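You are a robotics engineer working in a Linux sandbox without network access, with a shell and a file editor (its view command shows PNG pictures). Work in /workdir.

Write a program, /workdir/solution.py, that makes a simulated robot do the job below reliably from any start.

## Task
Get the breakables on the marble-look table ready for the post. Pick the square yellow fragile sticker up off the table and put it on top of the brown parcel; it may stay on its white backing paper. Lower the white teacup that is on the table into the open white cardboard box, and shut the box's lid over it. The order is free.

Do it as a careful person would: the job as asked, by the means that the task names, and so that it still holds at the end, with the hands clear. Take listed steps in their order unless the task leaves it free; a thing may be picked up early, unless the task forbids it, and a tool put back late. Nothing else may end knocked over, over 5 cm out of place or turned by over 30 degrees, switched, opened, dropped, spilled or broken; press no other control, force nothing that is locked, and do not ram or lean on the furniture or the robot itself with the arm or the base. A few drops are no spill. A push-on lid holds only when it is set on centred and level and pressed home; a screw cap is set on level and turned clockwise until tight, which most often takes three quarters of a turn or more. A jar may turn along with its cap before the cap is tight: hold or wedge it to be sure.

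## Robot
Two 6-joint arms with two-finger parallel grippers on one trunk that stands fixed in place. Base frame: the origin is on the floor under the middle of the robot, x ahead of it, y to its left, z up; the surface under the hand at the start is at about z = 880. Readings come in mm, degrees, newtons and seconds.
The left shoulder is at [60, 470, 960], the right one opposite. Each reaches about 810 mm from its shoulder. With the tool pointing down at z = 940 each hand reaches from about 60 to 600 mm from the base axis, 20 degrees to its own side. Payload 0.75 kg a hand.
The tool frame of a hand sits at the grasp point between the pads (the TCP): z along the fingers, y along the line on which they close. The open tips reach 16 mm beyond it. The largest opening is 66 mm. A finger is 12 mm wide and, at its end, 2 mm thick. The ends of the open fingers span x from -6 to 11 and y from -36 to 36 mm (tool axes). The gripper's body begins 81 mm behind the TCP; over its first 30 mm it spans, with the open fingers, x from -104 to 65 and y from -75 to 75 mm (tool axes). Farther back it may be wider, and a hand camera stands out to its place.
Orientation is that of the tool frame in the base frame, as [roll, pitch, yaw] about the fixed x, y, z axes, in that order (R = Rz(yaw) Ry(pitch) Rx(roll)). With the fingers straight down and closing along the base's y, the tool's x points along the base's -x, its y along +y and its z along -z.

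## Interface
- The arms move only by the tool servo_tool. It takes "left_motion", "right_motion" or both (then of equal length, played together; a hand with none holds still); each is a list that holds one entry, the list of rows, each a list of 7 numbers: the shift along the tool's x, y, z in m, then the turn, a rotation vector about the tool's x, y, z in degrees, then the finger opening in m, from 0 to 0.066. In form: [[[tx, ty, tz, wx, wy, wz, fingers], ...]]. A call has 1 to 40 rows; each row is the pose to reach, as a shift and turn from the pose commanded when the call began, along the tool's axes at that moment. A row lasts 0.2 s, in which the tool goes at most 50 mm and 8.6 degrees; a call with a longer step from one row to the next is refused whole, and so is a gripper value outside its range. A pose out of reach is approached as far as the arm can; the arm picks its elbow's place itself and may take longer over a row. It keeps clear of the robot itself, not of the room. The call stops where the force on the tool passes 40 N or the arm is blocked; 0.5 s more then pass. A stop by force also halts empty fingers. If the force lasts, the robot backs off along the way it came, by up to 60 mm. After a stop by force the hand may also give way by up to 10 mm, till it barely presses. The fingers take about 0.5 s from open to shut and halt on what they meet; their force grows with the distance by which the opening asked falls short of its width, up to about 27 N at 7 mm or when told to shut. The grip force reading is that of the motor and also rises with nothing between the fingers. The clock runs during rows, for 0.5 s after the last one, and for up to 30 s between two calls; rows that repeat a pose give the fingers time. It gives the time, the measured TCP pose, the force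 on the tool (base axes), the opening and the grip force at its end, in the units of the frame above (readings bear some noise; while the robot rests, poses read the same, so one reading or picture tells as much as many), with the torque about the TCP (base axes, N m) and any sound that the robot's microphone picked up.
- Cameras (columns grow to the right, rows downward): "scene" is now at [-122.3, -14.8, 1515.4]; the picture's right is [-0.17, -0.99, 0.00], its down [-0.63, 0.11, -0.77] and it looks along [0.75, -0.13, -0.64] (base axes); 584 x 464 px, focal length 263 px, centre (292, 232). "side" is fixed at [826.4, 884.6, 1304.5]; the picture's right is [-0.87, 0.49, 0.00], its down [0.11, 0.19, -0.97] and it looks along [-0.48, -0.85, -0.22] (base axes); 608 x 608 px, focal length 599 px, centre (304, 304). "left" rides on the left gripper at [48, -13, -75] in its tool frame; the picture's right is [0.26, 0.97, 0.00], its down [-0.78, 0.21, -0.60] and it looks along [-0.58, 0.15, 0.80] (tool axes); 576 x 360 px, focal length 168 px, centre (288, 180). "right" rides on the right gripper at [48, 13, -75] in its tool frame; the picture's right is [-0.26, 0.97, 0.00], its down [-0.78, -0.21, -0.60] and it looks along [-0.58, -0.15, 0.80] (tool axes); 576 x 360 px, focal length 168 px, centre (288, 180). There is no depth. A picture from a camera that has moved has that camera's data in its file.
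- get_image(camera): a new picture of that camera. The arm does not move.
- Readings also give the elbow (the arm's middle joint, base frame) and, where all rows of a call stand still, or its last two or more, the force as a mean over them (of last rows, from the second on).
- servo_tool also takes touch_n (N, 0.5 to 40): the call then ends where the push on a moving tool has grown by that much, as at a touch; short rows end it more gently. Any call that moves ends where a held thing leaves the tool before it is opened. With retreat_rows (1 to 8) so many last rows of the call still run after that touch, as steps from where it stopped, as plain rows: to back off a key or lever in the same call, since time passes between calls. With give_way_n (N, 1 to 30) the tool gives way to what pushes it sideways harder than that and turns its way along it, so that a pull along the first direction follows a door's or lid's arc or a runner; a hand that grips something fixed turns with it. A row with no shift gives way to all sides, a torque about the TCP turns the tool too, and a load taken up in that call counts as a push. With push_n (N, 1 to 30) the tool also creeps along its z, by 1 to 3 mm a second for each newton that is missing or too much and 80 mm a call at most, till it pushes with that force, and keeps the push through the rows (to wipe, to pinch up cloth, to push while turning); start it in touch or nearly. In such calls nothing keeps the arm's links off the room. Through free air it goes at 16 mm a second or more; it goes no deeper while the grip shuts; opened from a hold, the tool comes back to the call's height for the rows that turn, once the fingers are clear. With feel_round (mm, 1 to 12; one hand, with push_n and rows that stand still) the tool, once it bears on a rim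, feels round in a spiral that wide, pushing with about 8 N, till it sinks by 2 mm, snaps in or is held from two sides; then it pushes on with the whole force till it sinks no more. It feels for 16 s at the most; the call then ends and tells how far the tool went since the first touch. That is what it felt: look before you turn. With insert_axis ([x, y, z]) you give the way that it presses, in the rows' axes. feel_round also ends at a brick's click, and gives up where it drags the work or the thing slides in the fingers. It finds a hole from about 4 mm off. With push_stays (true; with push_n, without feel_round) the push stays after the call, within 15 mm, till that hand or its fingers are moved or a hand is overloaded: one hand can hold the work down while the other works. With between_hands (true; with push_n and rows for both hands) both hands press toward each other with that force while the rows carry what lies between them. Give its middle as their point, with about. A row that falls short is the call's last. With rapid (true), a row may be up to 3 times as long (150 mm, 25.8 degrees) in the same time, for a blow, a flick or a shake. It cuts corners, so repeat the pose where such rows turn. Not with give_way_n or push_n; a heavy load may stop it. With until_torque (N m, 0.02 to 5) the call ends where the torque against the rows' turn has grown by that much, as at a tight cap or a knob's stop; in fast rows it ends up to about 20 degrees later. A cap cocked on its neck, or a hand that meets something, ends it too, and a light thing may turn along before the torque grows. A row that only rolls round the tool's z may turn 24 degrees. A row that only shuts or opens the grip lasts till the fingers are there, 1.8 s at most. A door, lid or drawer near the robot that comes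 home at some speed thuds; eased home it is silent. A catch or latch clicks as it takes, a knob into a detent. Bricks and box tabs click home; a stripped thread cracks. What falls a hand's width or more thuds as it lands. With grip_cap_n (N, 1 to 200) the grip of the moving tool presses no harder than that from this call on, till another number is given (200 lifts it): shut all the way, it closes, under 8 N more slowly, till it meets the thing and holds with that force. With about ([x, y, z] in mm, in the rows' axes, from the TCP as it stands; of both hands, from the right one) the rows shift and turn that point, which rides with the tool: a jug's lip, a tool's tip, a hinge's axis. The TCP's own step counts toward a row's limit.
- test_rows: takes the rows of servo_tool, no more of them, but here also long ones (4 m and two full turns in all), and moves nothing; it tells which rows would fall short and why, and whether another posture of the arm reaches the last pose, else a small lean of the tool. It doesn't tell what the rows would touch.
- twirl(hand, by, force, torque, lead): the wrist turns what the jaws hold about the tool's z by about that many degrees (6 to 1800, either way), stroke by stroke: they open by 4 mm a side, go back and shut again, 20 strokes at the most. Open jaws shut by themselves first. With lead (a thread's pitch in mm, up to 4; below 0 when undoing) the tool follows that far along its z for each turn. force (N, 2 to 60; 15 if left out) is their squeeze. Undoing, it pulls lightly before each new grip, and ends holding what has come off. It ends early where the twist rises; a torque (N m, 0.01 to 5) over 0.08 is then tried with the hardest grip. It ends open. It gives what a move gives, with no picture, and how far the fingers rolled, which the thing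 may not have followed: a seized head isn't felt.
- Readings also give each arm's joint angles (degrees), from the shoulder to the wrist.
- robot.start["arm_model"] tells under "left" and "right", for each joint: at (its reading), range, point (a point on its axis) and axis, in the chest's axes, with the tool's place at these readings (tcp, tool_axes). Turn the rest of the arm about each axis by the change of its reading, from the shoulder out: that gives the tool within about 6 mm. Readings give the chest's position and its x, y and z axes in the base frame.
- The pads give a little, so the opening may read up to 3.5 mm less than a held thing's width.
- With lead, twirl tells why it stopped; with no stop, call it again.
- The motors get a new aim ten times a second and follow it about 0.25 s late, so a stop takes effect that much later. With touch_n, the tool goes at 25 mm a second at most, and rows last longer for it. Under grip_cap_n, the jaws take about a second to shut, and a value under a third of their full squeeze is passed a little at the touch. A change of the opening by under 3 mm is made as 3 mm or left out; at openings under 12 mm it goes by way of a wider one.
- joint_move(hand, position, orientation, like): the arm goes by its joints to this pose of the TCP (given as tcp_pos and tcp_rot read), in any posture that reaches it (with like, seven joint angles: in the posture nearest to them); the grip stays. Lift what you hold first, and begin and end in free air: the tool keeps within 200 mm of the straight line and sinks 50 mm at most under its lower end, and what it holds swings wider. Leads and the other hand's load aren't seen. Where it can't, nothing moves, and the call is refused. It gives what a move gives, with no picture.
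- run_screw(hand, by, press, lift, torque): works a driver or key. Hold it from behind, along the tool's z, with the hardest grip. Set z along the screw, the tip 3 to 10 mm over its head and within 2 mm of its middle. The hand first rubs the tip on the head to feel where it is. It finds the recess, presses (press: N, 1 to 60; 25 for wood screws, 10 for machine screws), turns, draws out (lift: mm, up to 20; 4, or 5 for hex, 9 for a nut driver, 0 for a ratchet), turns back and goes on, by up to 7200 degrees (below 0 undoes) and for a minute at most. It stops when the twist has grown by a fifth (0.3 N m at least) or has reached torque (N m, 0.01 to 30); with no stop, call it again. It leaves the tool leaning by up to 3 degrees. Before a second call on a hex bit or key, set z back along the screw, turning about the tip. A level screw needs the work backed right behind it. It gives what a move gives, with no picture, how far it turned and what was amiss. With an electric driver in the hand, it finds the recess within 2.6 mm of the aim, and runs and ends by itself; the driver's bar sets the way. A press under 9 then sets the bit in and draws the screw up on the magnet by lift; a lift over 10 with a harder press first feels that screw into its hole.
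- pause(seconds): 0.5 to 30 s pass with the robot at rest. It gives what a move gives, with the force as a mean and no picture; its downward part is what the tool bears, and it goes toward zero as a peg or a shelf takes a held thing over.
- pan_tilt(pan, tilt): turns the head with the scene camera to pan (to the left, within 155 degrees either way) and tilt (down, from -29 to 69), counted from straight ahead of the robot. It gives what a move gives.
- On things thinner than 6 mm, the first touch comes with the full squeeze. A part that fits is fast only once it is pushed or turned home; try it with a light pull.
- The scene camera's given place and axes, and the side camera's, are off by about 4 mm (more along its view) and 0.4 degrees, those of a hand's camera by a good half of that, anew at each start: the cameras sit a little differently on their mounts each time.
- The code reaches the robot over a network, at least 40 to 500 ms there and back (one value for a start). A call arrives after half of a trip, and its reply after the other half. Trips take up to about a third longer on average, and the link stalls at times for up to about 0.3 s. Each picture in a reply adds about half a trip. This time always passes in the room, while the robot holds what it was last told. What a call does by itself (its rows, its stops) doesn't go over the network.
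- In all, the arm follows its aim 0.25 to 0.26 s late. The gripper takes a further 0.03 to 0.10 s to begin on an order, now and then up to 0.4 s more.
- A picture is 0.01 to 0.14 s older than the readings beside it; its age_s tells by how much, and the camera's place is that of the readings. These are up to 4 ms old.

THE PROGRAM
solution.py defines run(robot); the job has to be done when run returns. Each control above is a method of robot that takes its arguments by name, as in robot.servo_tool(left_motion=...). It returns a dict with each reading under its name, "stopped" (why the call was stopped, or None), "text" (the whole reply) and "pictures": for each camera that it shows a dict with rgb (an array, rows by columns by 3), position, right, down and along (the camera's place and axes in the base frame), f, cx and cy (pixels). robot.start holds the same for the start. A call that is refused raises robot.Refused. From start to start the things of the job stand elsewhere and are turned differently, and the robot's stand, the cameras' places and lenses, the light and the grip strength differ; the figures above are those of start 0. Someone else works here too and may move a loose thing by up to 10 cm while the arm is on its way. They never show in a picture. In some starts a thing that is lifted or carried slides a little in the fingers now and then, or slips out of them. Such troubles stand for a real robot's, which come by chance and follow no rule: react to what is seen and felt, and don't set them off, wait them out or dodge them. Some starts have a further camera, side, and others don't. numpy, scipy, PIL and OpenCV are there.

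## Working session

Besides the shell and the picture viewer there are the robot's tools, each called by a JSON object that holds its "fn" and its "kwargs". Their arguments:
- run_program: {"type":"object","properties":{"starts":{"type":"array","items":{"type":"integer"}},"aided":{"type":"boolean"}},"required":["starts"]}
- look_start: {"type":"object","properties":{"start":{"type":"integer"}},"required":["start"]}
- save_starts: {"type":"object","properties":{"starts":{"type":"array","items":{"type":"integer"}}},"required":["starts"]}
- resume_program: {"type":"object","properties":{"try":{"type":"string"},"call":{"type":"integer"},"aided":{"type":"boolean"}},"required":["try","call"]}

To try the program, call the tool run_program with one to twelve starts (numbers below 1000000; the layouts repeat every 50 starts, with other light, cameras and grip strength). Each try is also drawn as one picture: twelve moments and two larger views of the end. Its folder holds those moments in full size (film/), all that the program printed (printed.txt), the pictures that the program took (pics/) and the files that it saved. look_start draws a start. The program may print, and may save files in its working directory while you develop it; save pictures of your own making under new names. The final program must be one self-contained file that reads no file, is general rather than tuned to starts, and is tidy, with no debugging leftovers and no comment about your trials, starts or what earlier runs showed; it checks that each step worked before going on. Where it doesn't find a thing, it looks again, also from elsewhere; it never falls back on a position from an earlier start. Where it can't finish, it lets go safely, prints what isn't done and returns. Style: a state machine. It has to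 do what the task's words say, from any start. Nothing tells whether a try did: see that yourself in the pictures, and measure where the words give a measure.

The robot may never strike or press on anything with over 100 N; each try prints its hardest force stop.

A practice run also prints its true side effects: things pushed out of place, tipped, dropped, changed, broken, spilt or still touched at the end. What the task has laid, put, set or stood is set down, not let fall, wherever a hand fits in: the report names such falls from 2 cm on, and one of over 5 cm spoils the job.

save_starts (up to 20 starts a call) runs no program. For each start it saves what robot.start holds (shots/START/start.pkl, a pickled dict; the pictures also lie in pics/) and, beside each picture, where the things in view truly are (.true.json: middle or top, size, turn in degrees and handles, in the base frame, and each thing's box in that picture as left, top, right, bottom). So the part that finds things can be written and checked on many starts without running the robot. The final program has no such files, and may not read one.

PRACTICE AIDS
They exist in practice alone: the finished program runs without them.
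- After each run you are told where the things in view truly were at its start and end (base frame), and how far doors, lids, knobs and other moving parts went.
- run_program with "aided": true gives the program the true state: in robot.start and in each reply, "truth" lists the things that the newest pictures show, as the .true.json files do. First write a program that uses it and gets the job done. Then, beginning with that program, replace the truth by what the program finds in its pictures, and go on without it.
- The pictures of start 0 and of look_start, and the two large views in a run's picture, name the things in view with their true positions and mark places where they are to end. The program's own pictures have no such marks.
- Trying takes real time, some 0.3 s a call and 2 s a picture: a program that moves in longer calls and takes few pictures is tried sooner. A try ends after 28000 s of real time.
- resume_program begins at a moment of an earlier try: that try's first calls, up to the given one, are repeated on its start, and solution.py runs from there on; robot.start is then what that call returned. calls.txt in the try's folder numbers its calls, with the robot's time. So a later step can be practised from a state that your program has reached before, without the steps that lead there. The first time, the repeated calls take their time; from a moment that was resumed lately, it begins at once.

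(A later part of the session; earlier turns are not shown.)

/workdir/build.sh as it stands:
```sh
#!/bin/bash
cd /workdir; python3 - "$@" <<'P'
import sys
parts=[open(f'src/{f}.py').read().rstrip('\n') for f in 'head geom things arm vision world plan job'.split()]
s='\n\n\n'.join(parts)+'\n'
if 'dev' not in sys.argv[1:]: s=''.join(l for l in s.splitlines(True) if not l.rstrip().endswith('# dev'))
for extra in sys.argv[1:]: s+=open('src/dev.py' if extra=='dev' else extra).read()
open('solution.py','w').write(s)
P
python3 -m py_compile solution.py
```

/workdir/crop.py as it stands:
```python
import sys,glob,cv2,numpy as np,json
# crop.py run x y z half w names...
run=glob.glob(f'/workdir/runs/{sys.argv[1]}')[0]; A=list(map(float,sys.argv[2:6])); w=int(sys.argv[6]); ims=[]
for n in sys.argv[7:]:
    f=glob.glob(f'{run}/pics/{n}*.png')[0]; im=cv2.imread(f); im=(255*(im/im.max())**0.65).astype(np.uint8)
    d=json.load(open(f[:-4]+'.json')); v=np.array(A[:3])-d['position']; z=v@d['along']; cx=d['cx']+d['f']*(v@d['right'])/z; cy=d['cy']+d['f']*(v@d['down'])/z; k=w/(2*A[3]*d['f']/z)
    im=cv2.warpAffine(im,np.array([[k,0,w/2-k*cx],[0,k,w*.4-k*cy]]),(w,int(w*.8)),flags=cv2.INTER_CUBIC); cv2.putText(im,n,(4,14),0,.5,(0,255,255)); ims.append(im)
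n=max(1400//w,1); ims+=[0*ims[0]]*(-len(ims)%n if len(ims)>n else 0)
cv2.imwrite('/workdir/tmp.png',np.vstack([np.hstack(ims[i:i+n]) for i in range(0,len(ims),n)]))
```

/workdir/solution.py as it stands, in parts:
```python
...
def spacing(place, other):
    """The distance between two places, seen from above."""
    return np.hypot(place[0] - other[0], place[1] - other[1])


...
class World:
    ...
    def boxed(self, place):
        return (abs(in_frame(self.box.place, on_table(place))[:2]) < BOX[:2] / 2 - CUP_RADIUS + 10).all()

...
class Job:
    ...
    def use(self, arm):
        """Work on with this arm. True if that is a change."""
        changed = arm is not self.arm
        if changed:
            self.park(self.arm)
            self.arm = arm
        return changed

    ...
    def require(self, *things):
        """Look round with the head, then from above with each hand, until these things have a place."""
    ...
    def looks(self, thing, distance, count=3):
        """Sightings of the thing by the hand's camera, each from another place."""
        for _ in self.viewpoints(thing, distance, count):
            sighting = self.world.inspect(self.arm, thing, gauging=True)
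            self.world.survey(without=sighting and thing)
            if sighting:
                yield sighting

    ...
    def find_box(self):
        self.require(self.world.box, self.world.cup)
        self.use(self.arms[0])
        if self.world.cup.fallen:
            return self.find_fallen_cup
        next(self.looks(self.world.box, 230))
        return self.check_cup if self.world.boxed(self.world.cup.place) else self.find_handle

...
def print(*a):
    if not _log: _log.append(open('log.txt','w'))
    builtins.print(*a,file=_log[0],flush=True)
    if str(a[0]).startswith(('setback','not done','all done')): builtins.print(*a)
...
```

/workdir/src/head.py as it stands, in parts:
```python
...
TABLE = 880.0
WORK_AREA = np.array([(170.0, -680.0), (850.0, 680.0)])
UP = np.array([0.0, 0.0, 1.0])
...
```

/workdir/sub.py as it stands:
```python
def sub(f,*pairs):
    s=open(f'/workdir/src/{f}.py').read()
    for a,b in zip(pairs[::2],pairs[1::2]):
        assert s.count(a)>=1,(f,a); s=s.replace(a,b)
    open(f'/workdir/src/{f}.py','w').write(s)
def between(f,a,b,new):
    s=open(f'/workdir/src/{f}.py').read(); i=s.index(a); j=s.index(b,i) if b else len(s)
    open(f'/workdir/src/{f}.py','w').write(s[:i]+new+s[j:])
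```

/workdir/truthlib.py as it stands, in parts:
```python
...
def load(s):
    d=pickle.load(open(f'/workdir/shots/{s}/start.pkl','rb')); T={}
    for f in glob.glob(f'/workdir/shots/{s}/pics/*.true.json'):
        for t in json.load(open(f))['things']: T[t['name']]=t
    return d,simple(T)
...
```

```bash
cd /workdir; grep -n -E "^state|setback|RESUME|stopped|reach|pinch|laying|stroke" runs/042_start606/log.txt | cut -c1-230; echo; grep -n -B8 -A4 "met something" runs/042_start606/log.txt | cut -c1-300
```

```text
2:state: survey
10:state: choose
11:state: find_box
20:state: find_handle
29:state: take_cup
55:state: carry_cup
56:  [r t: 47.3] n=20 p=[ 384.5 -455.9 1013.4] c=[0. 0. 0.] q=[  4.  -0. 101.  -3.  70.  32.] F=[-2.7 -0.4 -2.7] w=0.0  ['stopped in row 4 (right hand): the held thing left the tool; the commanded pose is now the measured one']
57:setback: the right arm met something on its way
58:state: recover
63:state: survey
69:state: choose
70:state: find_box
71:state: find_fallen_cup
74:state: right_cup
86:state: find_fallen_cup
89:state: find_box
97:state: find_handle
105:state: take_cup
130:state: carry_cup
137:state: lower_cup
157:state: check_cup
167:state: push_lid
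168:stroke right 0 [  0. 118.   0.] [ 0.7 -0.2 -0.7] 105.0 0
194:state: check_lid
204:state: survey
211:state: choose
212:state: find_parcel
220:state: find_sticker
248:setback: the sticker is not seen well enough
249:state: recover
253:state: survey
261:state: choose
262:state: find_parcel
276:state: find_sticker
288:pinch left (array(0), array(0), array(-90), array(45), array(0)) ('left', array([  0.,  50., -20.]), array([-0.5,  0.3, -0.8]))
289:state: slide_sticker
311:state: find_sticker
321:pinch left (array(0), array(0), array(-90), array(45), array(0)) None
322:state: take_sticker
356:state: carry_sticker
357:laying [396.7 -27.8  65.4] (array(0), array(0), array(-90), array(45), array(24)) 16.922806735355444
364:state: lay_sticker
379:state: check_sticker
389:state: choose

49-  [r t: 39.2] n=3 p=[ 363.  -462.2  943.3] c=[-1.5 -0.8 -4.7] q=[  3.  -0. 115.  -2.  56.  30.] F=[ 1.7 -1.7  7.8] w=30.0  
50-  [r t: 40.4] n=3 p=[ 363.2 -461.8  938.3] c=[-1.8 -1.1 -4.7] q=[  3.   0. 115.  -2.  55.  31.] F=[ 1.7 -1.7  7.4] w=30.0  
51-  [r t: 41.7] n=3 p=[ 362.  -462.   933.8] c=[-0.6 -1.3 -3. ] q=[  3.   1. 116.  -2.  54.  31.] F=[-3.2  0.2  4.7] w=30.0  
52-  [r t: 43.4] n=4 p=[ 362.2 -461.8  933.8] c=[-0.8 -1.5 -3. ] q=[  3.   1. 116.  -2.  54.  31.] F=[ 1.  -0.5  8.1] w=2.7  
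53-  [r t: 45.2] n=6 p=[ 358.6 -462.3  959.5] c=[ 3.8 -0.5 11.1] q=[  3.  -2. 113.  -2.  61.  31.] F=[  0.4  -1.2 -12. ] w=2.3  
54-   TRUTH c=[364,-428,934] y=179 t=6 | c=[636,-252,917] y=22 t=0 | lid 105.0
55-state: carry_cup
56-  [r t: 47.3] n=20 p=[ 384.5 -455.9 1013.4] c=[0. 0. 0.] q=[  4.  -0. 101.  -3.  70.  32.] F=[-2.7 -0.4 -2.7] w=0.0  ['stopped in row 4 (right hand): the held thing left the tool; the commanded pose is now the measured one']
57:setback: the right arm met something on its way
58-state: recover
59-  [r t: 48.2] n=1 p=[ 384.7 -456.6 1013.5] c=[ 1.2 -0.8  2.6] q=[  4.  -0. 101.  -3.  70.  33.] F=[-2.8  0.4 -4.3] w=0.0  
60-the cup has slipped out of the fingers
61-  [r t: 50.3] n=4 p=[ 385.2 -457.5 1013.5] c=[0.7 0.1 2.6] q=[  4.  -0. 101.  -3.  70.  32.] F=[ 1.2 -1.2  0.9] w=16.0  
```

```bash
cd /workdir && awk '/state: find_parcel/{f=1} f' runs/042_start615/log.txt | grep -v "sight scene\|sight left \(box\|tape\|cup\)" | cut -c1-200 | tail -62
```

```text
  [l t: 158.6] n=3 p=[495.5 216.2 897.2] c=[-2.   1.  -8.2] q=[-30.  44.  62.  -0.  73. -49.] F=[ 7.6 -4.1 15.4] w=0.0  
touch 1.1515145555572417
   TRUTH c=[502,217,883] o=[[550,268,885],[451,264,893],[453,166,886],[552,170,892]] | c=[341,202,927] y=-40 t=0 | lid -0.0
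  [l t: 162.1] n=13 p=[539.  264.6 897.1] c=[ 1.3  3.8 -3.9] q=[-23.  48.  55.  -0.  76. -41.] F=[-19.6   6.5   2.4] w=0.0  
   TRUTH c=[545,266,883] o=[[594,317,885],[496,313,893],[497,215,885],[595,218,892]] | c=[341,202,927] y=-40 t=0 | lid -0.0
  [l t: 164.1] n=5 p=[539.1 268.4 926.5] c=[ 2.2 -0.5 22.4] q=[-23.  47.  51.  -0.  82. -41.] F=[-0.9 -1.1 -8.8] w=0.0  
state: find_sticker
  [l t: 165.7] n=4 p=[538.1 285.5 993.4] c=[-1.8  1.3 22.2] q=[-21.  44.  43.  -0.  93. -58.] F=[-0.9 -0.3 -8.5] w=65.9  
   sight left sticker [539.2 267.  138.4] score 0.96 share 1.00 err [-6.8 -1.   2.5] chg [ 0.  -0.  -0.   0.1 -0.2 -0.2] 0.0s
   sight left sticker [539.6 268.5 227.9] score 0.85 share 1.00 err [ -6.4   0.5 -87.9] chg [-0.1  0.1 -0.1  0.5 -0.1 -0.3] 0.2s
   sight left sticker [539.2 267.  138.4] score 0.96 share 1.00 err [-6.8 -1.   2.5] chg [ 0.  -0.  -0.   0.1 -0.2 -0.2] 0.0s
   sight left parcel NONE [341. 202. -40.]
pinch left (array(0), array(0), array(-90), array(45), array(0)) None
state: take_sticker
  [l t: 172.5] n=14 p=[477.8 328.4 966.2] c=[-2.   1.6  9.1] q=[ -9.  11. 111. -54.  28. -15.] F=[14.5 -1.8 -0.7] w=34.2  
   sight left sticker [540.7 267.9 136.7] score 0.94 share 1.00 err [-5.3 -0.1  0.8] chg [ 0.2 -0.2  0.2  0.  -0.4  1.4] 0.0s
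   sight left sticker* [538.9 264.2  40.6] score 0.68 share 0.91 err [-7.1 -3.8 84.7] chg [-0.   0.1  0.1 -0.   0.  -0.3] 0.4s
   sight left sticker [540.7 267.9 136.7] score 0.94 share 1.00 err [-5.3 -0.1  0.8] chg [ 0.2 -0.2  0.2  0.  -0.4  1.4] 0.0s
   sight left parcel NONE [341. 202. -40.]
  [l t: 175.2] n=5 p=[477.5 331.7 932.5] c=[-1.6  1.3 -4.4] q=[ -8.  15. 113. -64.  27.  -2.] F=[ 0.6 -0.6  4.8] w=34.2  
  [l t: 176.1] n=1 p=[475.5 331.9 926.3] c=[ 1.4 -0.  -0.8] q=[ -8.  16. 113. -63.  28.  -2.] F=[-11.2   1.6   0.1] w=34.2  
   sight left sticker [540.8 268.7 136.4] score 0.93 share 0.77 err [-5.2  0.7  0.6] chg [-0.   0.1 -0.1 -0.1 -0.1  0.2] 0.0s
   sight left sticker* [543.1 266.2  36.6] score 0.73 share 0.77 err [-2.9 -1.8 80.7] chg [ 0.1 -0.1 -0.2 -0.2  0.1 -0.1] 0.2s
   sight left sticker [540.8 268.7 136.4] score 0.93 share 0.77 err [-5.2  0.7  0.6] chg [-0.   0.1 -0.1 -0.1 -0.1  0.2] 0.0s
   sight left parcel NONE [341. 202. -40.]
  [l t: 177.9] n=2 p=[478.5 329.9 918.8] c=[-1.1  2.6 -5.4] q=[ -8.  17. 113. -67.  27.   2.] F=[2.3 0.1 5.4] w=34.2  
  [l t: 179.2] n=3 p=[478.8 331.3 911.9] c=[-1.8  1.9 -4.6] q=[ -7.  18. 113. -70.  27.   6.] F=[ 2.6 -0.4  5.3] w=34.2  
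  [l t: 180.5] n=3 p=[477.9 332.8 907.5] c=[-1.1  0.7 -5.3] q=[ -7.  18. 114. -72.  25.   7.] F=[2.4 1.7 6.1] w=34.2  
  [l t: 181.8] n=3 p=[478.8 331.1 905.3] c=[-1.4  0.9 -9.8] q=[ -8.  19. 114. -74.  25.   9.] F=[-8.4  3.  12. ] w=34.0  
  [l t: 183.0] n=3 p=[480.9 330.6 905. ] c=[ -3.7   1.3 -15.6] q=[ -7.  19. 114. -76.  26.  12.] F=[-11.1   3.7  17.8] w=33.6  
touch 1.643022726296067
  [l t: 184.1] n=2 p=[484.5 327.6 905.5] c=[ 1.6 -2.  -3.1] q=[ -8.  20. 113. -72.  25.   5.] F=[-14.6   6.3   4.3] w=34.2  
  [l t: 186.4] n=8 p=[504.4 308.6 905.9] c=[ 2.  -3.9 -3.3] q=[-11.  23. 107. -67.  24.   0.] F=[-11.5   5.5   6.1] w=34.2  
  [l t: 188.1] n=5 p=[499.3 311.3 894.5] c=[-3.9  2.4 -6.1] q=[-10.  24. 109. -74.  24.   8.] F=[ 6.3 -1.8  5.9] w=1.7  
  [l t: 189.6] n=4 p=[499.1 311.5 894.2] c=[-3.7  2.2 -5.8] q=[-10.  24. 109. -74.  24.   8.] F=[ 4.8 -1.7  5.9] w=1.7  
  [l t: 192.8] n=13 p=[ 498.1  311.7 1020.8] c=[ 0.1 -0.1 15.6] q=[-10.  11.  98. -40.  38. -31.] F=[-0.5 -0.6 -8.8] w=1.5  
state: carry_sticker
laying [325.6 207.3 458.4] (array(0), array(0), array(-90), array(45), array(0)) 26.072024007378204
  [l t: 196.8] n=16 p=[ 320.4  235.7 1125.4] c=[-3.3  1.4  5.1] q=[-22.  -8.  97. -40.  70. -22.] F=[10.7 -4.4  7. ] w=1.5  
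   sight left parcel [326.1 209.7 140.7] score 0.73 share 0.64 err [-14.9   7.7   0.7] chg [ 0.1  0.3 -0.3  0.3  0.5 -0.7] 0.2s
state: lay_sticker
   TRUTH c=[329,185,1088] o=[[399,195,1088],[320,239,1129],[260,173,1089],[340,120,1063]] | c=[341,202,927] y=-40 t=0 | lid -0.0
  [l t: 201.9] n=17 p=[322.8 269.3 998.1] c=[-0.2  1.3 -3.3] q=[-13.  -3. 118. -51.  59.   6.] F=[ 1.1 -0.9  7.1] w=1.5  
  [l t: 203.2] n=3 p=[323.2 271.  992.1] c=[-0.9  0.3 -3.3] q=[-13.  -2. 119. -51.  59.   8.] F=[ 1.8 -0.7  6.8] w=1.5  
  [l t: 204.4] n=3 p=[323.2 271.5 987.7] c=[-0.9 -0.3 -4.8] q=[-13.  -2. 119. -52.  58.   8.] F=[3.2 1.  8.3] w=1.5  
  [l t: 205.7] n=3 p=[324.4 270.4 985.7] c=[-2.2  0.8 -8.9] q=[-13.  -2. 120. -53.  57.   8.] F=[-0.3  5.3 12.8] w=1.7  
  [l t: 207.0] n=3 p=[326.  268.9 985.2] c=[ -3.8   2.4 -14.3] q=[-13.  -2. 120. -54.  57.  10.] F=[-0.7  3.5 19.9] w=1.5  
touch -0.11511381119055386
  [l t: 208.7] n=5 p=[ 326.   258.8 1003.9] c=[ 1.7 -1.1  8.3] q=[-16.  -3. 116. -50.  58.   3.] F=[ 0.8  2.8 -7.2] w=37.8  
  [l t: 212.2] n=14 p=[324.9 249.8 992.5] c=[-0.2 -1.6  0. ] q=[-41.  12.  91.   3.  81. -48.] F=[-9.4  9.5 -3.3] w=37.8  
  [l t: 213.4] n=3 p=[325.1 249.5 992.2] c=[-3.5  1.7 -9. ] q=[-42.  12.  91.   3.  81. -48.] F=[ 5.8 -6.3 20.3] w=37.4  
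  [l t: 214.7] n=3 p=[325.1 249.4 992. ] c=[ -3.4   2.  -12.7] q=[-42.  12.  91.   3.  80. -48.] F=[ 5.2 -4.4 24.4] w=37.2  
touch 3.689725321568403
  [l t: 217.2] n=9 p=[323.7 262.4 993.3] c=[-2.6  4.8 -4.4] q=[-40.  10.  94.   4.  79. -47.] F=[ 10.4 -11.4  14.6] w=65.9  
  [l t: 219.1] n=6 p=[ 322.4  263.9 1032.9] c=[-0.5  0.4  9.5] q=[-40.   9.  86.   3.  88. -46.] F=[-0.7  0.1 -8.8] w=65.9  
state: check_sticker
  [l t: 220.8] n=4 p=[ 331.4  225.9 1086.2] c=[ 0.6 -1.2  2.5] q=[-42.  13.  72.   0.  95. -57.] F=[-9.4  9.7 -9.2] w=65.9  
   sight left sticker [326.8 207.8 454.1] score 0.85 share 0.96 err [-4.2  0.8 -0.2] chg [ 0.2  0.5  0.3 -0.4  0.3  0.4] 0.2s
   sight left parcel* [332.7 200.8 140.4] score 0.73 share 0.73 err [-10.3   3.8  -0.6] chg [-0.2  0.1  0.   0.6  0.1 -0.1] 0.2s
state: choose
  [l t: 225.5] n=15 p=[ 279.2  471.7 1203.7] c=[-5.1 -0.4  4.1] q=[  1.  -9.  71.  -0. 117.   1.] F=[ 1.7 -0.4 -6. ] w=65.9  
all done
```

View /workdir/runs/042_start615/film.png

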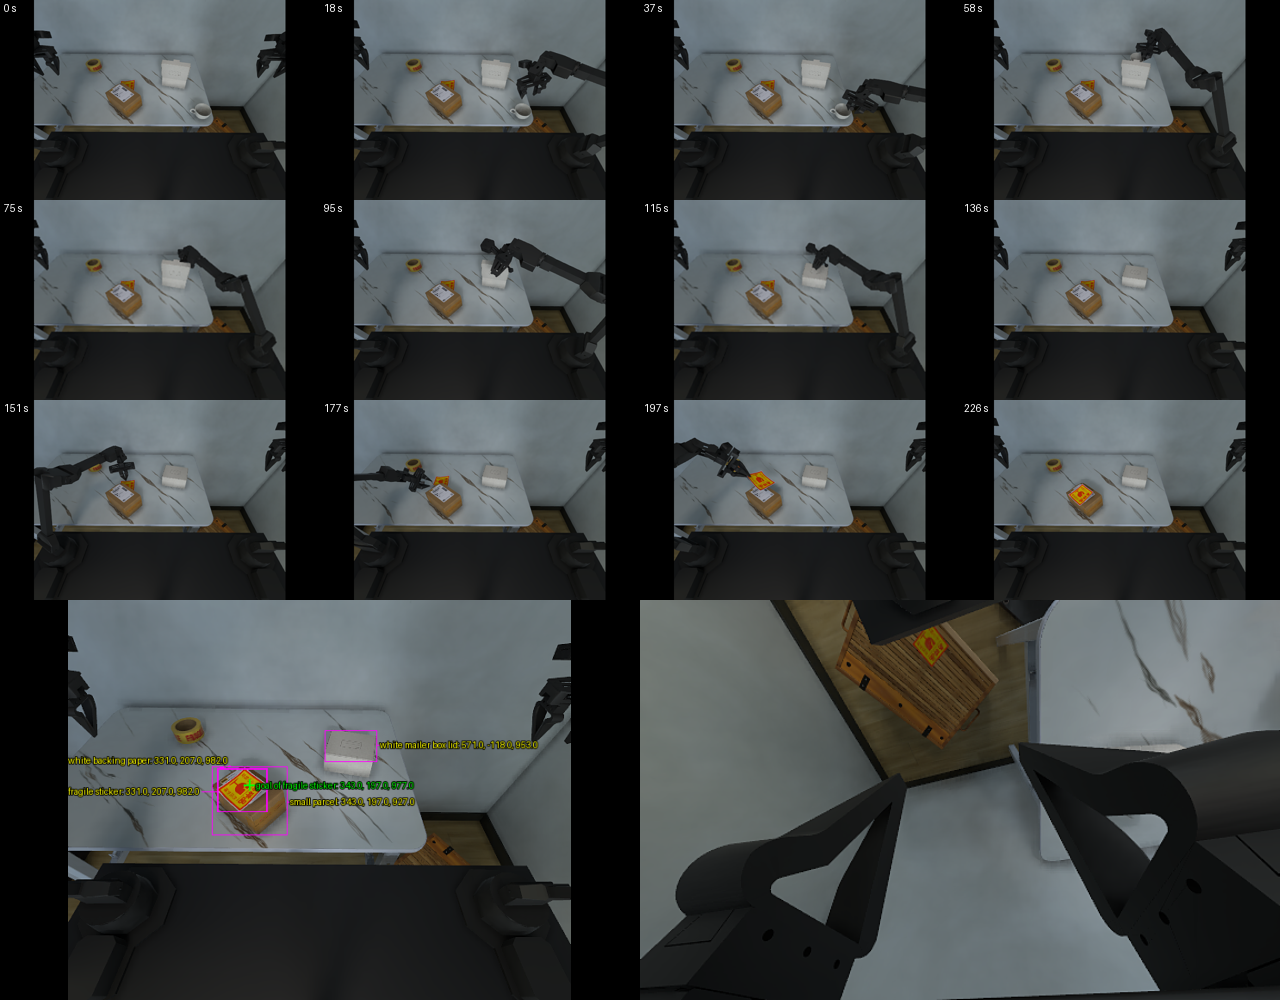

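```bash
cd /workdir && sed -n 204,290p runs/042_start606/log.txt | grep -v "sight scene \(box\|tape\|cup\)" | cut -c1-170; ls runs/042_start606/pics | grep "left.png" | tr '\n' ' '
```

```text
state: survey
  [r t: 222.6] n=43 p=[ 273.4 -470.3 1203.5] c=[-4.5  0.5  0.8] q=[ -0. -10.  72.   0. 117.  -0.] F=[11.5  1.3 11.6] w=65.9  
   sight scene parcel [406.1 -30.5  21. ] score 0.82 share 1.00 err [-1.9 -0.5  0. ] chg 0 0.0s
   sight scene sticker NONE [550.   20.  137.4]
state: choose
state: find_parcel
  [r t: 231.8] n=21 p=[ 401.3 -112.2 1094.3] c=[0.6 4.6 1.7] q=[39. 23. 61. 20. 75. 15.] F=[-14.7 -11.8  -9. ] w=65.9  
   sight right parcel [404.1 -29.9  21.5] score 0.88 share 0.99 err [-3.9  0.1  0.5] chg [ 0.4  0.1 -0.3  0.   0.2 -0.1] 0.0s
   sight right box NONE [ 637.6 -251.2   22.2]
   sight scene sticker NONE [550.   20.  137.4]
state: find_sticker
  [r t: 238.6] n=26 p=[ 197.6 -492.5  997.6] c=[-3.8 -0.5 -1.1] q=[-11. -32. 126.   1.  85.  23.] F=[11.2 -2.2  4.8] w=65.9  
   sight right sticker NONE [550.   20.  137.4]
   sight right sticker NONE [550.   20.  137.4]
   sight right sticker NONE [550.   20.  137.4]
   sight scene parcel [406.1 -30.5  21. ] score 0.82 share 1.00 err [-1.9 -0.5 -0. ] chg 0 0.0s
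   sight scene sticker NONE [550.   20.  137.4]
  [r t: 244.5] n=19 p=[ 188.7 -452.1 1040.1] c=[0.2 0.6 3.9] q=[ 32. -35. 121. -15.  96. -26.] F=[ 2.2 -1.6 -9.5] w=65.9  
   sight right sticker NONE [550.   20.  137.4]
   sight right sticker NONE [550.   20.  137.4]
   sight right sticker NONE [550.   20.  137.4]
   sight scene parcel [406.1 -30.4  21. ] score 0.83 share 1.00 err [-1.9 -0.4 -0. ] chg 0 0.0s
   sight scene sticker NONE [550.   20.  137.4]
  [r t: 252.6] n=31 p=[ 150.4 -401.9  952.8] c=[-1.9 -1.9 -1.9] q=[  82.  -10.  134.  -24.   95. -117.] F=[1.4 1.  6.1] w=65.9  
   sight right sticker NONE [550.   20.  137.4]
   sight right sticker NONE [550.   20.  137.4]
   sight right sticker NONE [550.   20.  137.4]
   sight scene parcel [406.1 -30.4  21. ] score 0.82 share 1.00 err [-1.9 -0.4  0. ] chg 0 0.0s
   sight scene sticker NONE [550.   20.  137.4]
setback: the sticker is not seen well enough
state: recover
  [r t: 254.9] n=1 p=[ 150.  -402.4  953.1] c=[-2.3 -0.8 -0.6] q=[  82.  -10.  134.  -24.   95. -117.] F=[ 2.  -1.1  3.3] w=65.9  
  [r t: 256.4] n=4 p=[ 150.1 -402.7  953.1] c=[-2.4 -0.5 -0.7] q=[  82.  -10.  134.  -24.   95. -117.] F=[ 1.3 -1.4  2.6] w=65.9  
  [r t: 259.6] n=13 p=[ 148.9 -402.6 1049. ] c=[-0.2 -0.1  3.9] q=[  83.  -18.  120.  -26.  116. -127.] F=[ 2.3  2.1 -9.3] w=65.9  
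state: survey
  [r t: 269.3] n=42 p=[ 277.2 -466.3 1202.5] c=[ 3.6 -0.6  0.5] q=[  0.  -9.  71.   1. 117.  -0.] F=[ -9.5   1.1 -13.9] w=65.9  
   sight scene parcel [406.  -30.4  20.9] score 0.82 share 1.00 err [-2.  -0.4 -0.1] chg 0 0.0s
   sight scene sticker NONE [550.   20.  137.4]
   sight scene sticker NONE [550.   20.  137.4]
state: choose
state: find_parcel
   sight scene parcel [405.3 -29.2  20.9] score 0.81 share 1.00 err [-2.7  0.8 -0.1] chg 0 0.0s
   sight scene sticker* [543.5  19.6 137.8] score 0.84 share 0.52 err [-6.5 -0.4  0.4] chg 0 0.4s
  [l t: 280.5] n=26 p=[ 363.3   46.  1096.2] c=[ 0.4 -4.   1.9] q=[-54.  24.  60.  -1.  66. -59.] F=[-5.9  9.9 -3.1] w=65.9  
   sight left parcel [399.8 -29.   22.8] score 0.83 share 0.97 err [-8.2  1.   1.8] chg [ 0.5  0.  -0.1 -1.5  1.4 -0.6] 0.3s
   sight left box [ 630.4 -245.8   22.6] score 0.76 share 0.37 err [-7.2  5.3  0.4] chg [-0.   0.1 -0.1 -0.3  0.   0.8] 0.0s
   sight left sticker [535.5  21.7 139.5] score 0.79 share 0.68 err [-14.5   1.7   2.2] chg [ 0.1  0.1 -0.1  0.  -0.2  0.5] 0.0s
   sight scene sticker NONE [550.   20.  137.4]
state: find_sticker
  [l t: 285.0] n=14 p=[520.1  90.8 969.3] c=[-1.1 -0.9 17. ] q=[-33.  45.  51. -21.  62. -74.] F=[ 19.  -12.3   3.8] w=65.9  
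   sight left sticker [543.3  18.3 137.3] score 0.90 share 1.00 err [-6.7 -1.7 -0.1] chg [-0.3 -0.2  0.4  0.2 -0.2  1.4] 0.0s
   sight left sticker* [548.4  18.6  48.4] score 0.83 share 1.00 err [ -1.6  -1.4 -89. ] chg [ 0.  -0.5 -0.1  0.   0.   0.2] 0.2s
   sight left sticker [543.3  18.3 137.3] score 0.90 share 1.00 err [-6.7 -1.7 -0.1] chg [-0.3 -0.2  0.4  0.2 -0.2  1.4] 0.0s
   sight left parcel NONE [ 408.  -30. -159.]
   sight left box NONE [ 637.6 -251.2   22.2]
   sight left cup NONE None
   sight scene parcel [405.3 -29.1  20.9] score 0.82 share 1.00 err [-2.7  0.9 -0.1] chg 0 0.0s
pinch left (array(0), array(0), array(-90), array(45), array(0)) ('left', array([  0.,  50., -20.]), array([-0.5,  0.3, -0.8]))
state: slide_sticker
  [l t: 289.3] n=6 p=[542.7  28.2 944.9] c=[ 0.5 -4.6  4.6] q=[-36.  57.  36. -24.  59. -47.] F=[-23.   17.   -2.9] w=0.0  
000_left.png 157_left.png 160_left.png 163_left.png 175_left.png 179_left.png 185_left.png 200_left.png 216_left.png 
```

```bash
cd /workdir && grep -n "sticker" runs/042_start606/log.txt | grep -v NONE | cut -c1-170 | head -12; grep -n "sight scene sticker" runs/042_start606/log.txt | head -5; python3 crop.py 042_start606 300 -250 880 450 690 002_scene 000_scene
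```

```text
19:   sight scene sticker* [ 196.1 -479.2  144.3] score 0.59 share 1.00 err [-353.9 -499.2    6.9] chg 0 0.4s
176:   sight scene sticker [ 196.9 -483.5  142.5] score 0.65 share 0.70 err [-353.1 -503.5    5.2] chg 0 0.0s
202:   sight scene sticker [ 197.1 -470.9  141.2] score 0.59 share 0.68 err [-352.9 -490.9    3.9] chg 0 0.0s
220:state: find_sticker
248:setback: the sticker is not seen well enough
267:   sight scene sticker* [543.5  19.6 137.8] score 0.84 share 0.52 err [-6.5 -0.4  0.4] chg 0 0.4s
271:   sight left sticker [535.5  21.7 139.5] score 0.79 share 0.68 err [-14.5   1.7   2.2] chg [ 0.1  0.1 -0.1  0.  -0.2  0.5] 0.0s
276:state: find_sticker
278:   sight left sticker [543.3  18.3 137.3] score 0.90 share 1.00 err [-6.7 -1.7 -0.1] chg [-0.3 -0.2  0.4  0.2 -0.2  1.4] 0.0s
279:   sight left sticker* [548.4  18.6  48.4] score 0.83 share 1.00 err [ -1.6  -1.4 -89. ] chg [ 0.  -0.5 -0.1  0.   0.   0.2] 0.2s
280:   sight left sticker [543.3  18.3 137.3] score 0.90 share 1.00 err [-6.7 -1.7 -0.1] chg [-0.3 -0.2  0.4  0.2 -0.2  1.4] 0.0s
289:state: slide_sticker
8:   sight scene sticker NONE [550.   20.  137.4]
9:   sight scene sticker NONE [550.   20.  137.4]
19:   sight scene sticker* [ 196.1 -479.2  144.3] score 0.59 share 1.00 err [-353.9 -499.2    6.9] chg 0 0.4s
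28:   sight scene sticker NONE [550.   20.  137.4]
38:   sight scene sticker NONE [550.   20.  137.4]
```

View /workdir/tmp.png

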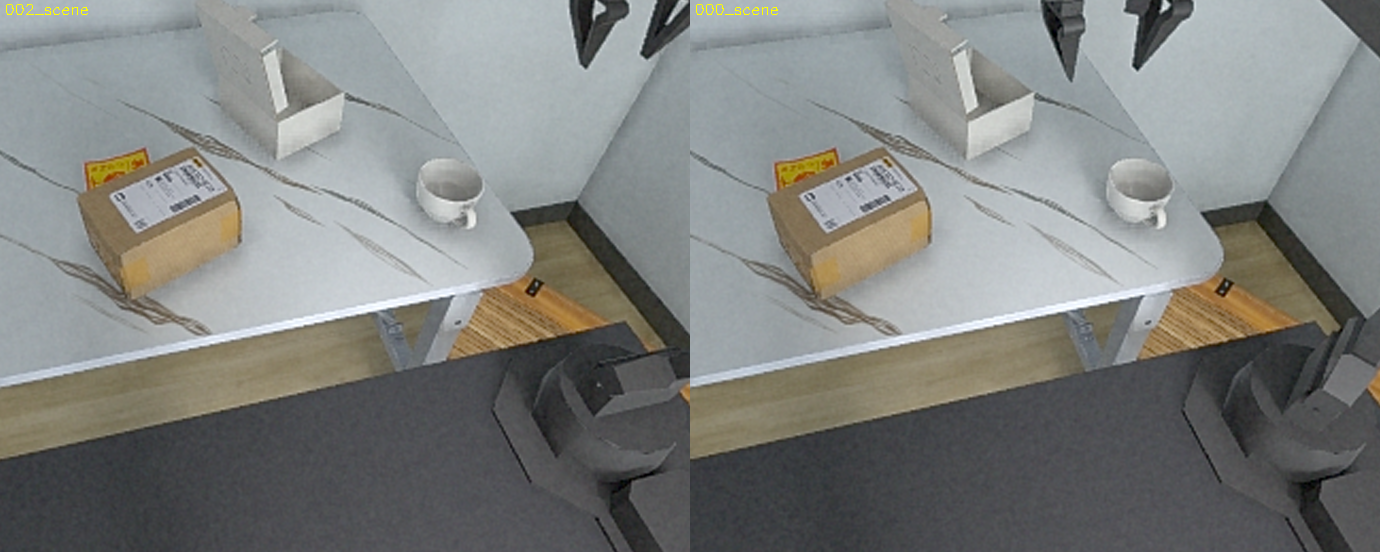

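```bash
cd /workdir && python3 - <<'P'
from sub import *
sub('head','(170.0, -680.0)','(210.0, -680.0)')
P
./build.sh dev
```

```text
(no output)
```

{"fn": "run_program", "kwargs": {"starts": [621,622,623,625,626,627,628,629,630,631,632,633], "aided": true}}

```text
start 621: the program ran to its end; ended at 251 s after 123 calls; force stops 0; side effects: none; picture: runs/043_start621/film.png
truly, at the start (base frame, mm): fragile sticker middle [500.0, 120.0, 883.0], its own corners [[548.0, 171.0, 884.0], [450.0, 166.0, 895.0], [452.0, 69.0, 884.0], [551.0, 73.0, 893.0]], 100% lying open; small parcel middle [275.0, 102.0, 927.0], turned -86.0 degrees; teacup middle [386.0, -272.0, 911.0], turned 175.0 degrees; white mailer box top [400.0, -106.0, 882.0], turned -11.0 degrees; white mailer box lid middle [416.0, -25.0, 1033.0], turned to 105.0 degrees (shut 0.0, open 115.0); mailer box middle [400.0, -106.0, 917.0], turned -11.0 degrees
truly, at the end (base frame, mm): fragile sticker middle [272.0, 100.0, 977.0], its own corners [[330.0, 61.0, 980.0], [307.0, 156.0, 991.0], [214.0, 140.0, 979.0], [233.0, 43.0, 986.0]], 100% lying open; small parcel middle [276.0, 102.0, 927.0], turned -86.0 degrees; white mailer box lid middle [397.0, -119.0, 953.0], turned to -0.0 degrees (shut 0.0, open 115.0); white backing paper middle [272.0, 100.0, 977.0], its own corners [[332.0, 59.0, 981.0], [308.0, 158.0, 993.0], [211.0, 141.0, 979.0], [232.0, 41.0, 987.0]], 100% lying open
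truly, parts that move: white mailer box lid turns from 0 (shut) to 115 (open) degrees: 105 at the start, -0 to 105 on the way, -0 at the end
all done

start 622: the program ran to its end; ended at 261 s after 117 calls; force stops 0; side effects: none; picture: runs/043_start622/film.png
truly, at the start (base frame, mm): fragile sticker middle [500.0, 20.0, 883.0], its own corners [[548.0, 71.0, 884.0], [450.0, 66.0, 895.0], [452.0, -31.0, 884.0], [551.0, -27.0, 893.0]], 100% lying open; small parcel middle [348.0, -39.0, 927.0], turned -11.0 degrees; teacup middle [255.0, -298.0, 911.0], turned 62.0 degrees; white mailer box top [555.0, -244.0, 882.0], turned 1.0 degrees; white mailer box lid middle [554.0, -161.0, 1033.0], turned to 105.0 degrees (shut 0.0, open 115.0); mailer box middle [555.0, -244.0, 917.0], turned 1.0 degrees
truly, at the end (base frame, mm): fragile sticker middle [358.0, -42.0, 977.0], its own corners [[414.0, 1.0, 981.0], [315.0, 9.0, 989.0], [303.0, -85.0, 979.0], [401.0, -96.0, 987.0]], 100% lying open; small parcel middle [348.0, -41.0, 927.0], turned -10.0 degrees; white mailer box lid middle [556.0, -257.0, 953.0], turned to -0.0 degrees (shut 0.0, open 115.0)
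truly, parts that move: white mailer box lid turns from 0 (shut) to 115 (open) degrees: 105 at the start, -0 to 105 on the way, -0 at the end
all done

start 623: the program ran to its end; ended at 309 s after 147 calls; force stops 0; side effects: none; picture: runs/043_start623/film.png
truly, at the start (base frame, mm): fragile sticker middle [550.0, -30.0, 883.0], its own corners [[598.0, 21.0, 884.0], [500.0, 16.0, 895.0], [502.0, -82.0, 884.0], [601.0, -77.0, 893.0]], 100% lying open; small parcel middle [427.0, -176.0, 927.0], turned -67.0 degrees; teacup middle [336.0, -489.0, 911.0], turned -2.0 degrees; white mailer box top [529.0, -435.0, 882.0], turned -63.0 degrees; white mailer box lid middle [603.0, -398.0, 1033.0], turned to 105.0 degrees (shut 0.0, open 115.0); mailer box middle [529.0, -435.0, 917.0], turned -63.0 degrees
truly, at the end (base frame, mm): fragile sticker middle [433.0, -175.0, 977.0], its own corners [[450.0, -107.0, 980.0], [368.0, -158.0, 988.0], [416.0, -243.0, 979.0], [500.0, -191.0, 987.0]], 100% lying open; small parcel middle [427.0, -176.0, 927.0], turned -67.0 degrees; white mailer box lid middle [518.0, -442.0, 953.0], turned to -0.0 degrees (shut 0.0, open 115.0); mailer box middle [530.0, -436.0, 917.0], turned -63.0 degrees; white backing paper middle [433.0, -175.0, 977.0], its own corners [[451.0, -104.0, 981.0], [366.0, -158.0, 990.0], [415.0, -246.0, 980.0], [503.0, -192.0, 988.0]], 100% lying open
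truly, parts that move: white mailer box lid turns from 0 (shut) to 115 (open) degrees: 105 at the start, -0 to 105 on the way, -0 at the end
all done

start 625: the program ran to its end; ended at 202 s after 115 calls; force stops 0; side effects: none; picture: runs/043_start625/film.png
truly, at the start (base frame, mm): fragile sticker middle [500.0, 120.0, 883.0], its own corners [[548.0, 171.0, 884.0], [450.0, 166.0, 895.0], [452.0, 69.0, 884.0], [551.0, 73.0, 893.0]], 100% lying open; small parcel middle [284.0, 103.0, 927.0], turned 36.0 degrees; teacup middle [345.0, -328.0, 911.0], turned 169.0 degrees; white mailer box lid middle [455.0, -89.0, 1033.0], turned to 105.0 degrees (shut 0.0, open 115.0)
truly, at the end (base frame, mm): fragile sticker middle [283.0, 100.0, 977.0], its own corners [[352.0, 88.0, 980.0], [293.0, 166.0, 991.0], [214.0, 113.0, 979.0], [271.0, 32.0, 986.0]], 100% lying open; small parcel middle [284.0, 101.0, 927.0], turned 36.0 degrees; white mailer box lid middle [551.0, -110.0, 953.0], turned to -0.0 degrees (shut 0.0, open 115.0); white backing paper middle [283.0, 100.0, 977.0], its own corners [[355.0, 88.0, 980.0], [293.0, 168.0, 992.0], [211.0, 113.0, 979.0], [271.0, 30.0, 987.0]], 100% lying open
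truly, parts that move: white mailer box lid turns from 0 (shut) to 115 (open) degrees: 105 at the start, -0 to 105 on the way, -0 at the end
all done

start 626: the program ran to its end; ended at 231 s after 135 calls; force stops 0; side effects: none; picture: runs/043_start626/film.png
truly, at the start (base frame, mm): fragile sticker middle [500.0, 70.0, 883.0], its own corners [[548.0, 121.0, 884.0], [450.0, 116.0, 895.0], [452.0, 19.0, 884.0], [551.0, 23.0, 893.0]], 100% lying open; small parcel middle [360.0, 236.0, 927.0], turned -10.0 degrees; teacup middle [349.0, -146.0, 911.0], turned 85.0 degrees; white mailer box lid middle [429.0, -141.0, 1033.0], turned to 105.0 degrees (shut 0.0, open 115.0); mailer box middle [503.0, -178.0, 917.0], turned 63.0 degrees
truly, at the end (base frame, mm): fragile sticker middle [365.0, 229.0, 977.0], its own corners [[425.0, 267.0, 980.0], [328.0, 284.0, 989.0], [305.0, 192.0, 979.0], [402.0, 171.0, 986.0]], 100% lying open; small parcel middle [361.0, 236.0, 927.0], turned -10.0 degrees; white mailer box lid middle [515.0, -184.0, 953.0], turned to -0.0 degrees (shut 0.0, open 115.0); white backing paper middle [365.0, 229.0, 977.0], its own corners [[427.0, 268.0, 980.0], [327.0, 286.0, 990.0], [303.0, 191.0, 979.0], [403.0, 169.0, 987.0]], 100% lying open
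truly, parts that move: white mailer box lid turns from 0 (shut) to 115 (open) degrees: 105 at the start, -0 to 105 on the way, -0 at the end
all done

start 627: the program ran to its end; ended at 254 s after 131 calls; force stops 0; side effects: none; picture: runs/043_start627/film.png
truly, at the start (base frame, mm): fragile sticker middle [500.0, 20.0, 883.0], its own corners [[548.0, 71.0, 884.0], [450.0, 66.0, 895.0], [452.0, -31.0, 884.0], [551.0, -27.0, 893.0]], 100% lying open; small parcel middle [332.0, 27.0, 927.0], turned -88.0 degrees; teacup middle [308.0, -412.0, 911.0], turned 137.0 degrees; white mailer box top [504.0, -273.0, 882.0], turned -27.0 degrees; white mailer box lid middle [541.0, -199.0, 1033.0], turned to 105.0 degrees (shut 0.0, open 115.0); mailer box middle [504.0, -273.0, 917.0], turned -27.0 degrees
truly, at the end (base frame, mm): fragile sticker middle [334.0, 29.0, 977.0], its own corners [[389.0, 72.0, 981.0], [294.0, 72.0, 998.0], [279.0, -15.0, 979.0], [377.0, -25.0, 985.0]], 100% lying open; small parcel middle [329.0, 31.0, 927.0], turned -88.0 degrees; white mailer box lid middle [503.0, -282.0, 953.0], turned to -0.0 degrees (shut 0.0, open 115.0); mailer box middle [509.0, -270.0, 917.0], turned -27.0 degrees
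truly, parts that move: white mailer box lid turns from 0 (shut) to 115 (open) degrees: 105 at the start, -0 to 105 on the way, -0 at the end
all done

start 628: the program ran to its end; ended at 293 s after 135 calls; force stops 0; side effects: none; picture: runs/043_start628/film.png
truly, at the start (base frame, mm): fragile sticker middle [500.0, 20.0, 883.0], its own corners [[548.0, 71.0, 884.0], [450.0, 66.0, 895.0], [452.0, -31.0, 884.0], [551.0, -27.0, 893.0]], 100% lying open; small parcel middle [332.0, 178.0, 927.0], turned 179.0 degrees; teacup middle [328.0, -419.0, 911.0], turned -74.0 degrees; white mailer box top [531.0, -338.0, 882.0], turned -174.0 degrees; white mailer box lid middle [540.0, -421.0, 1033.0], turned to 105.0 degrees (shut 0.0, open 115.0); mailer box middle [531.0, -338.0, 917.0], turned -174.0 degrees
truly, at the end (base frame, mm): fragile sticker middle [342.0, 163.0, 977.0], its own corners [[386.0, 217.0, 981.0], [290.0, 202.0, 991.0], [298.0, 108.0, 979.0], [396.0, 119.0, 985.0]], 100% lying open; small parcel middle [333.0, 177.0, 927.0], turned 179.0 degrees; white mailer box lid middle [533.0, -325.0, 953.0], turned to -0.0 degrees (shut 0.0, open 115.0); white backing paper middle [342.0, 163.0, 977.0], its own corners [[388.0, 219.0, 982.0], [288.0, 204.0, 993.0], [296.0, 106.0, 980.0], [398.0, 118.0, 986.0]], 100% lying open; mailer box middle [534.0, -338.0, 917.0], turned -174.0 degrees
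truly, parts that move: white mailer box lid turns from 0 (shut) to 115 (open) degrees: 105 at the start, -0 to 105.1 on the way, -0 at the end
all done

start 629: the program ran to its end; ended at 257 s after 119 calls; force stops 0; side effects: none; picture: runs/043_start629/film.png
truly, at the start (base frame, mm): fragile sticker middle [500.0, 220.0, 883.0], its own corners [[548.0, 271.0, 884.0], [450.0, 266.0, 895.0], [452.0, 169.0, 884.0], [551.0, 173.0, 893.0]], 100% lying open; small parcel middle [299.0, 170.0, 927.0], turned 81.0 degrees; teacup middle [246.0, -120.0, 911.0], turned 177.0 degrees; white mailer box lid middle [357.0, -8.0, 1033.0], turned to 105.0 degrees (shut 0.0, open 115.0); mailer box middle [439.0, -22.0, 917.0], turned 80.0 degrees; white backing paper middle [500.0, 220.0, 883.0], its own corners [[550.0, 273.0, 885.0], [448.0, 268.0, 895.0], [450.0, 167.0, 885.0], [553.0, 171.0, 894.0]], 100% lying open
truly, at the end (base frame, mm): fragile sticker middle [299.0, 166.0, 977.0], its own corners [[359.0, 203.0, 979.0], [264.0, 218.0, 993.0], [239.0, 130.0, 979.0], [335.0, 108.0, 987.0]], 100% lying open; small parcel middle [300.0, 169.0, 927.0], turned 81.0 degrees; white mailer box lid middle [454.0, -23.0, 953.0], turned to -0.0 degrees (shut 0.0, open 115.0); white backing paper middle [299.0, 166.0, 977.0], its own corners [[362.0, 204.0, 980.0], [263.0, 220.0, 995.0], [237.0, 128.0, 979.0], [337.0, 105.0, 988.0]], 100% lying open
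truly, parts that move: white mailer box lid turns from 0 (shut) to 115 (open) degrees: 105 at the start, -0 to 105 on the way, -0 at the end
all done

start 630: the program ran to its end; ended at 239 s after 120 calls; force stops 0; side effects: none; picture: runs/043_start630/film.png
truly, at the start (base frame, mm): fragile sticker middle [500.0, 120.0, 883.0], its own corners [[548.0, 171.0, 884.0], [450.0, 166.0, 895.0], [452.0, 69.0, 884.0], [551.0, 73.0, 893.0]], 100% lying open; small parcel middle [351.0, 27.0, 927.0], turned 169.0 degrees; teacup middle [247.0, -270.0, 911.0], turned -10.0 degrees; white mailer box lid middle [455.0, -238.0, 1033.0], turned to 105.0 degrees (shut 0.0, open 115.0); mailer box middle [535.0, -214.0, 917.0], turned 106.0 degrees
truly, at the end (base frame, mm): fragile sticker middle [354.0, 24.0, 977.0], its own corners [[415.0, 60.0, 980.0], [319.0, 81.0, 989.0], [294.0, -11.0, 979.0], [390.0, -35.0, 986.0]], 100% lying open; small parcel middle [352.0, 26.0, 927.0], turned 169.0 degrees; white mailer box lid middle [549.0, -210.0, 953.0], turned to -0.0 degrees (shut 0.0, open 115.0)
truly, parts that move: white mailer box lid turns from 0 (shut) to 115 (open) degrees: 105 at the start, -0 to 105 on the way, -0 at the end
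all done

start 631: the program ran to its end; ended at 250 s after 121 calls; force stops 0; side effects: none; picture: runs/043_start631/film.png
truly, at the start (base frame, mm): fragile sticker middle [500.0, -30.0, 883.0], its own corners [[548.0, 21.0, 884.0], [450.0, 16.0, 895.0], [452.0, -81.0, 884.0], [551.0, -77.0, 893.0]], 100% lying open; small parcel middle [298.0, -55.0, 927.0], turned 80.0 degrees; teacup middle [331.0, -485.0, 911.0], turned -94.0 degrees; white mailer box lid middle [515.0, -374.0, 1033.0], turned to 105.0 degrees (shut 0.0, open 115.0); mailer box middle [533.0, -455.0, 917.0], turned 12.0 degrees
truly, at the end (base frame, mm): fragile sticker middle [295.0, -60.0, 977.0], its own corners [[361.0, -39.0, 983.0], [271.0, 0.0, 991.0], [228.0, -82.0, 979.0], [317.0, -126.0, 984.0]], 100% lying open; small parcel middle [298.0, -55.0, 927.0], turned 80.0 degrees; white mailer box top [533.0, -455.0, 882.0], turned 12.0 degrees; white mailer box lid middle [536.0, -469.0, 953.0], turned to -0.0 degrees (shut 0.0, open 115.0); mailer box middle [533.0, -455.0, 917.0], turned 12.0 degrees
truly, parts that move: white mailer box lid turns from 0 (shut) to 115 (open) degrees: 105 at the start, -0 to 105.1 on the way, -0 at the end
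all done

start 632: the program ran to its end; ended at 258 s after 120 calls; force stops 0; side effects: none; picture: runs/043_start632/film.png
truly, at the start (base frame, mm): fragile sticker middle [500.0, 20.0, 883.0], its own corners [[548.0, 71.0, 884.0], [450.0, 66.0, 895.0], [452.0, -31.0, 884.0], [551.0, -27.0, 893.0]], 100% lying open; small parcel middle [256.0, 72.0, 927.0], turned 11.0 degrees; teacup middle [277.0, -407.0, 911.0], turned -60.0 degrees; white mailer box lid middle [500.0, -362.0, 1033.0], turned to 105.0 degrees (shut 0.0, open 115.0); mailer box middle [583.0, -363.0, 917.0], turned 89.0 degrees
truly, at the end (base frame, mm): fragile sticker middle [250.0, 70.0, 977.0], its own corners [[313.0, 40.0, 980.0], [276.0, 131.0, 989.0], [186.0, 100.0, 979.0], [221.0, 7.0, 988.0]], 100% lying open; small parcel middle [257.0, 72.0, 927.0], turned 11.0 degrees; white mailer box lid middle [595.0, -364.0, 953.0], turned to -0.0 degrees (shut 0.0, open 115.0); mailer box middle [581.0, -364.0, 917.0], turned 89.0 degrees
truly, parts that move: white mailer box lid turns from 0 (shut) to 115 (open) degrees: 105 at the start, -0 to 105 on the way, -0 at the end
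all done

start 633: the program ran to its end; ended at 220 s after 128 calls; force stops 0; side effects: none; picture: runs/043_start633/film.png
truly, at the start (base frame, mm): fragile sticker middle [500.0, 20.0, 883.0], its own corners [[548.0, 71.0, 884.0], [450.0, 66.0, 895.0], [452.0, -31.0, 884.0], [551.0, -27.0, 893.0]], 100% lying open; small parcel middle [317.0, 100.0, 927.0], turned 63.0 degrees; teacup middle [269.0, -393.0, 911.0], turned -114.0 degrees; white mailer box lid middle [385.0, -168.0, 1033.0], turned to 105.0 degrees (shut 0.0, open 115.0); mailer box middle [456.0, -211.0, 917.0], turned 59.0 degrees
truly, at the end (base frame, mm): fragile sticker middle [314.0, 106.0, 978.0], its own corners [[381.0, 128.0, 978.0], [294.0, 163.0, 999.0], [247.0, 84.0, 978.0], [336.0, 40.0, 987.0]], 100% lying open; small parcel middle [318.0, 99.0, 927.0], turned 63.0 degrees; white mailer box lid middle [468.0, -218.0, 953.0], turned to -0.0 degrees (shut 0.0, open 115.0); white backing paper middle [314.0, 106.0, 978.0], its own corners [[383.0, 129.0, 979.0], [293.0, 164.0, 1001.0], [244.0, 83.0, 979.0], [336.0, 38.0, 988.0]], 100% lying open; mailer box middle [456.0, -211.0, 917.0], turned 59.0 degrees
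truly, parts that move: white mailer box lid turns from 0 (shut) to 115 (open) degrees: 105 at the start, -0 to 105 on the way, -0 at the end
all done
```

```bash
cd /workdir && python3 - <<'P'
from sub import *
between('job','    def find_box(self):','    def find_handle','''    def find_box(self):
        box, cup = self.world.box, self.world.cup
        self.require(box, cup)
        self.use(min(self.arms, key=lambda arm: 2 * spacing(arm.shoulder, cup.place) + spacing(arm.shoulder, box.place)))
        if cup.fallen:
            return self.find_fallen_cup
        next(self.looks(box, 230))
        return self.check_cup if self.world.boxed(cup.place) else self.find_handle

''')
P
./build.sh && awk 'length>120' solution.py; python3 - <<'P'
from truthlib import load
import numpy as np
m=[]
for s in range(40):
    d,T=load(s)
    if 'cup' in T and 'box' in T:
        f=lambda y:2*np.hypot(T['cup'][0]-60,T['cup'][1]-y)+np.hypot(T['box'][0]-60,T['box'][1]-y)
        m.append(round(f(470)-f(-470)))
print(sorted(m))
P
python3 -m pyflakes solution.py 2>&1 | head
```

```text
        self.use(min(self.arms, key=lambda arm: 2 * spacing(arm.shoulder, cup.place) + spacing(arm.shoulder, box.place)))
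[477, 572, 718, 745, 791, 860, 1020, 1034, 1041, 1079, 1135, 1199, 1224, 1259, 1276, 1326, 1426, 1433, 1492, 1558, 1566, 1590, 1593, 1606, 1607, 1613, 1641, 1662, 1710, 1733, 1733, 1768, 1769, 1785, 1785, 1786, 1787, 1902, 1984, 2010]
python3.13: No module named pyflakes
```

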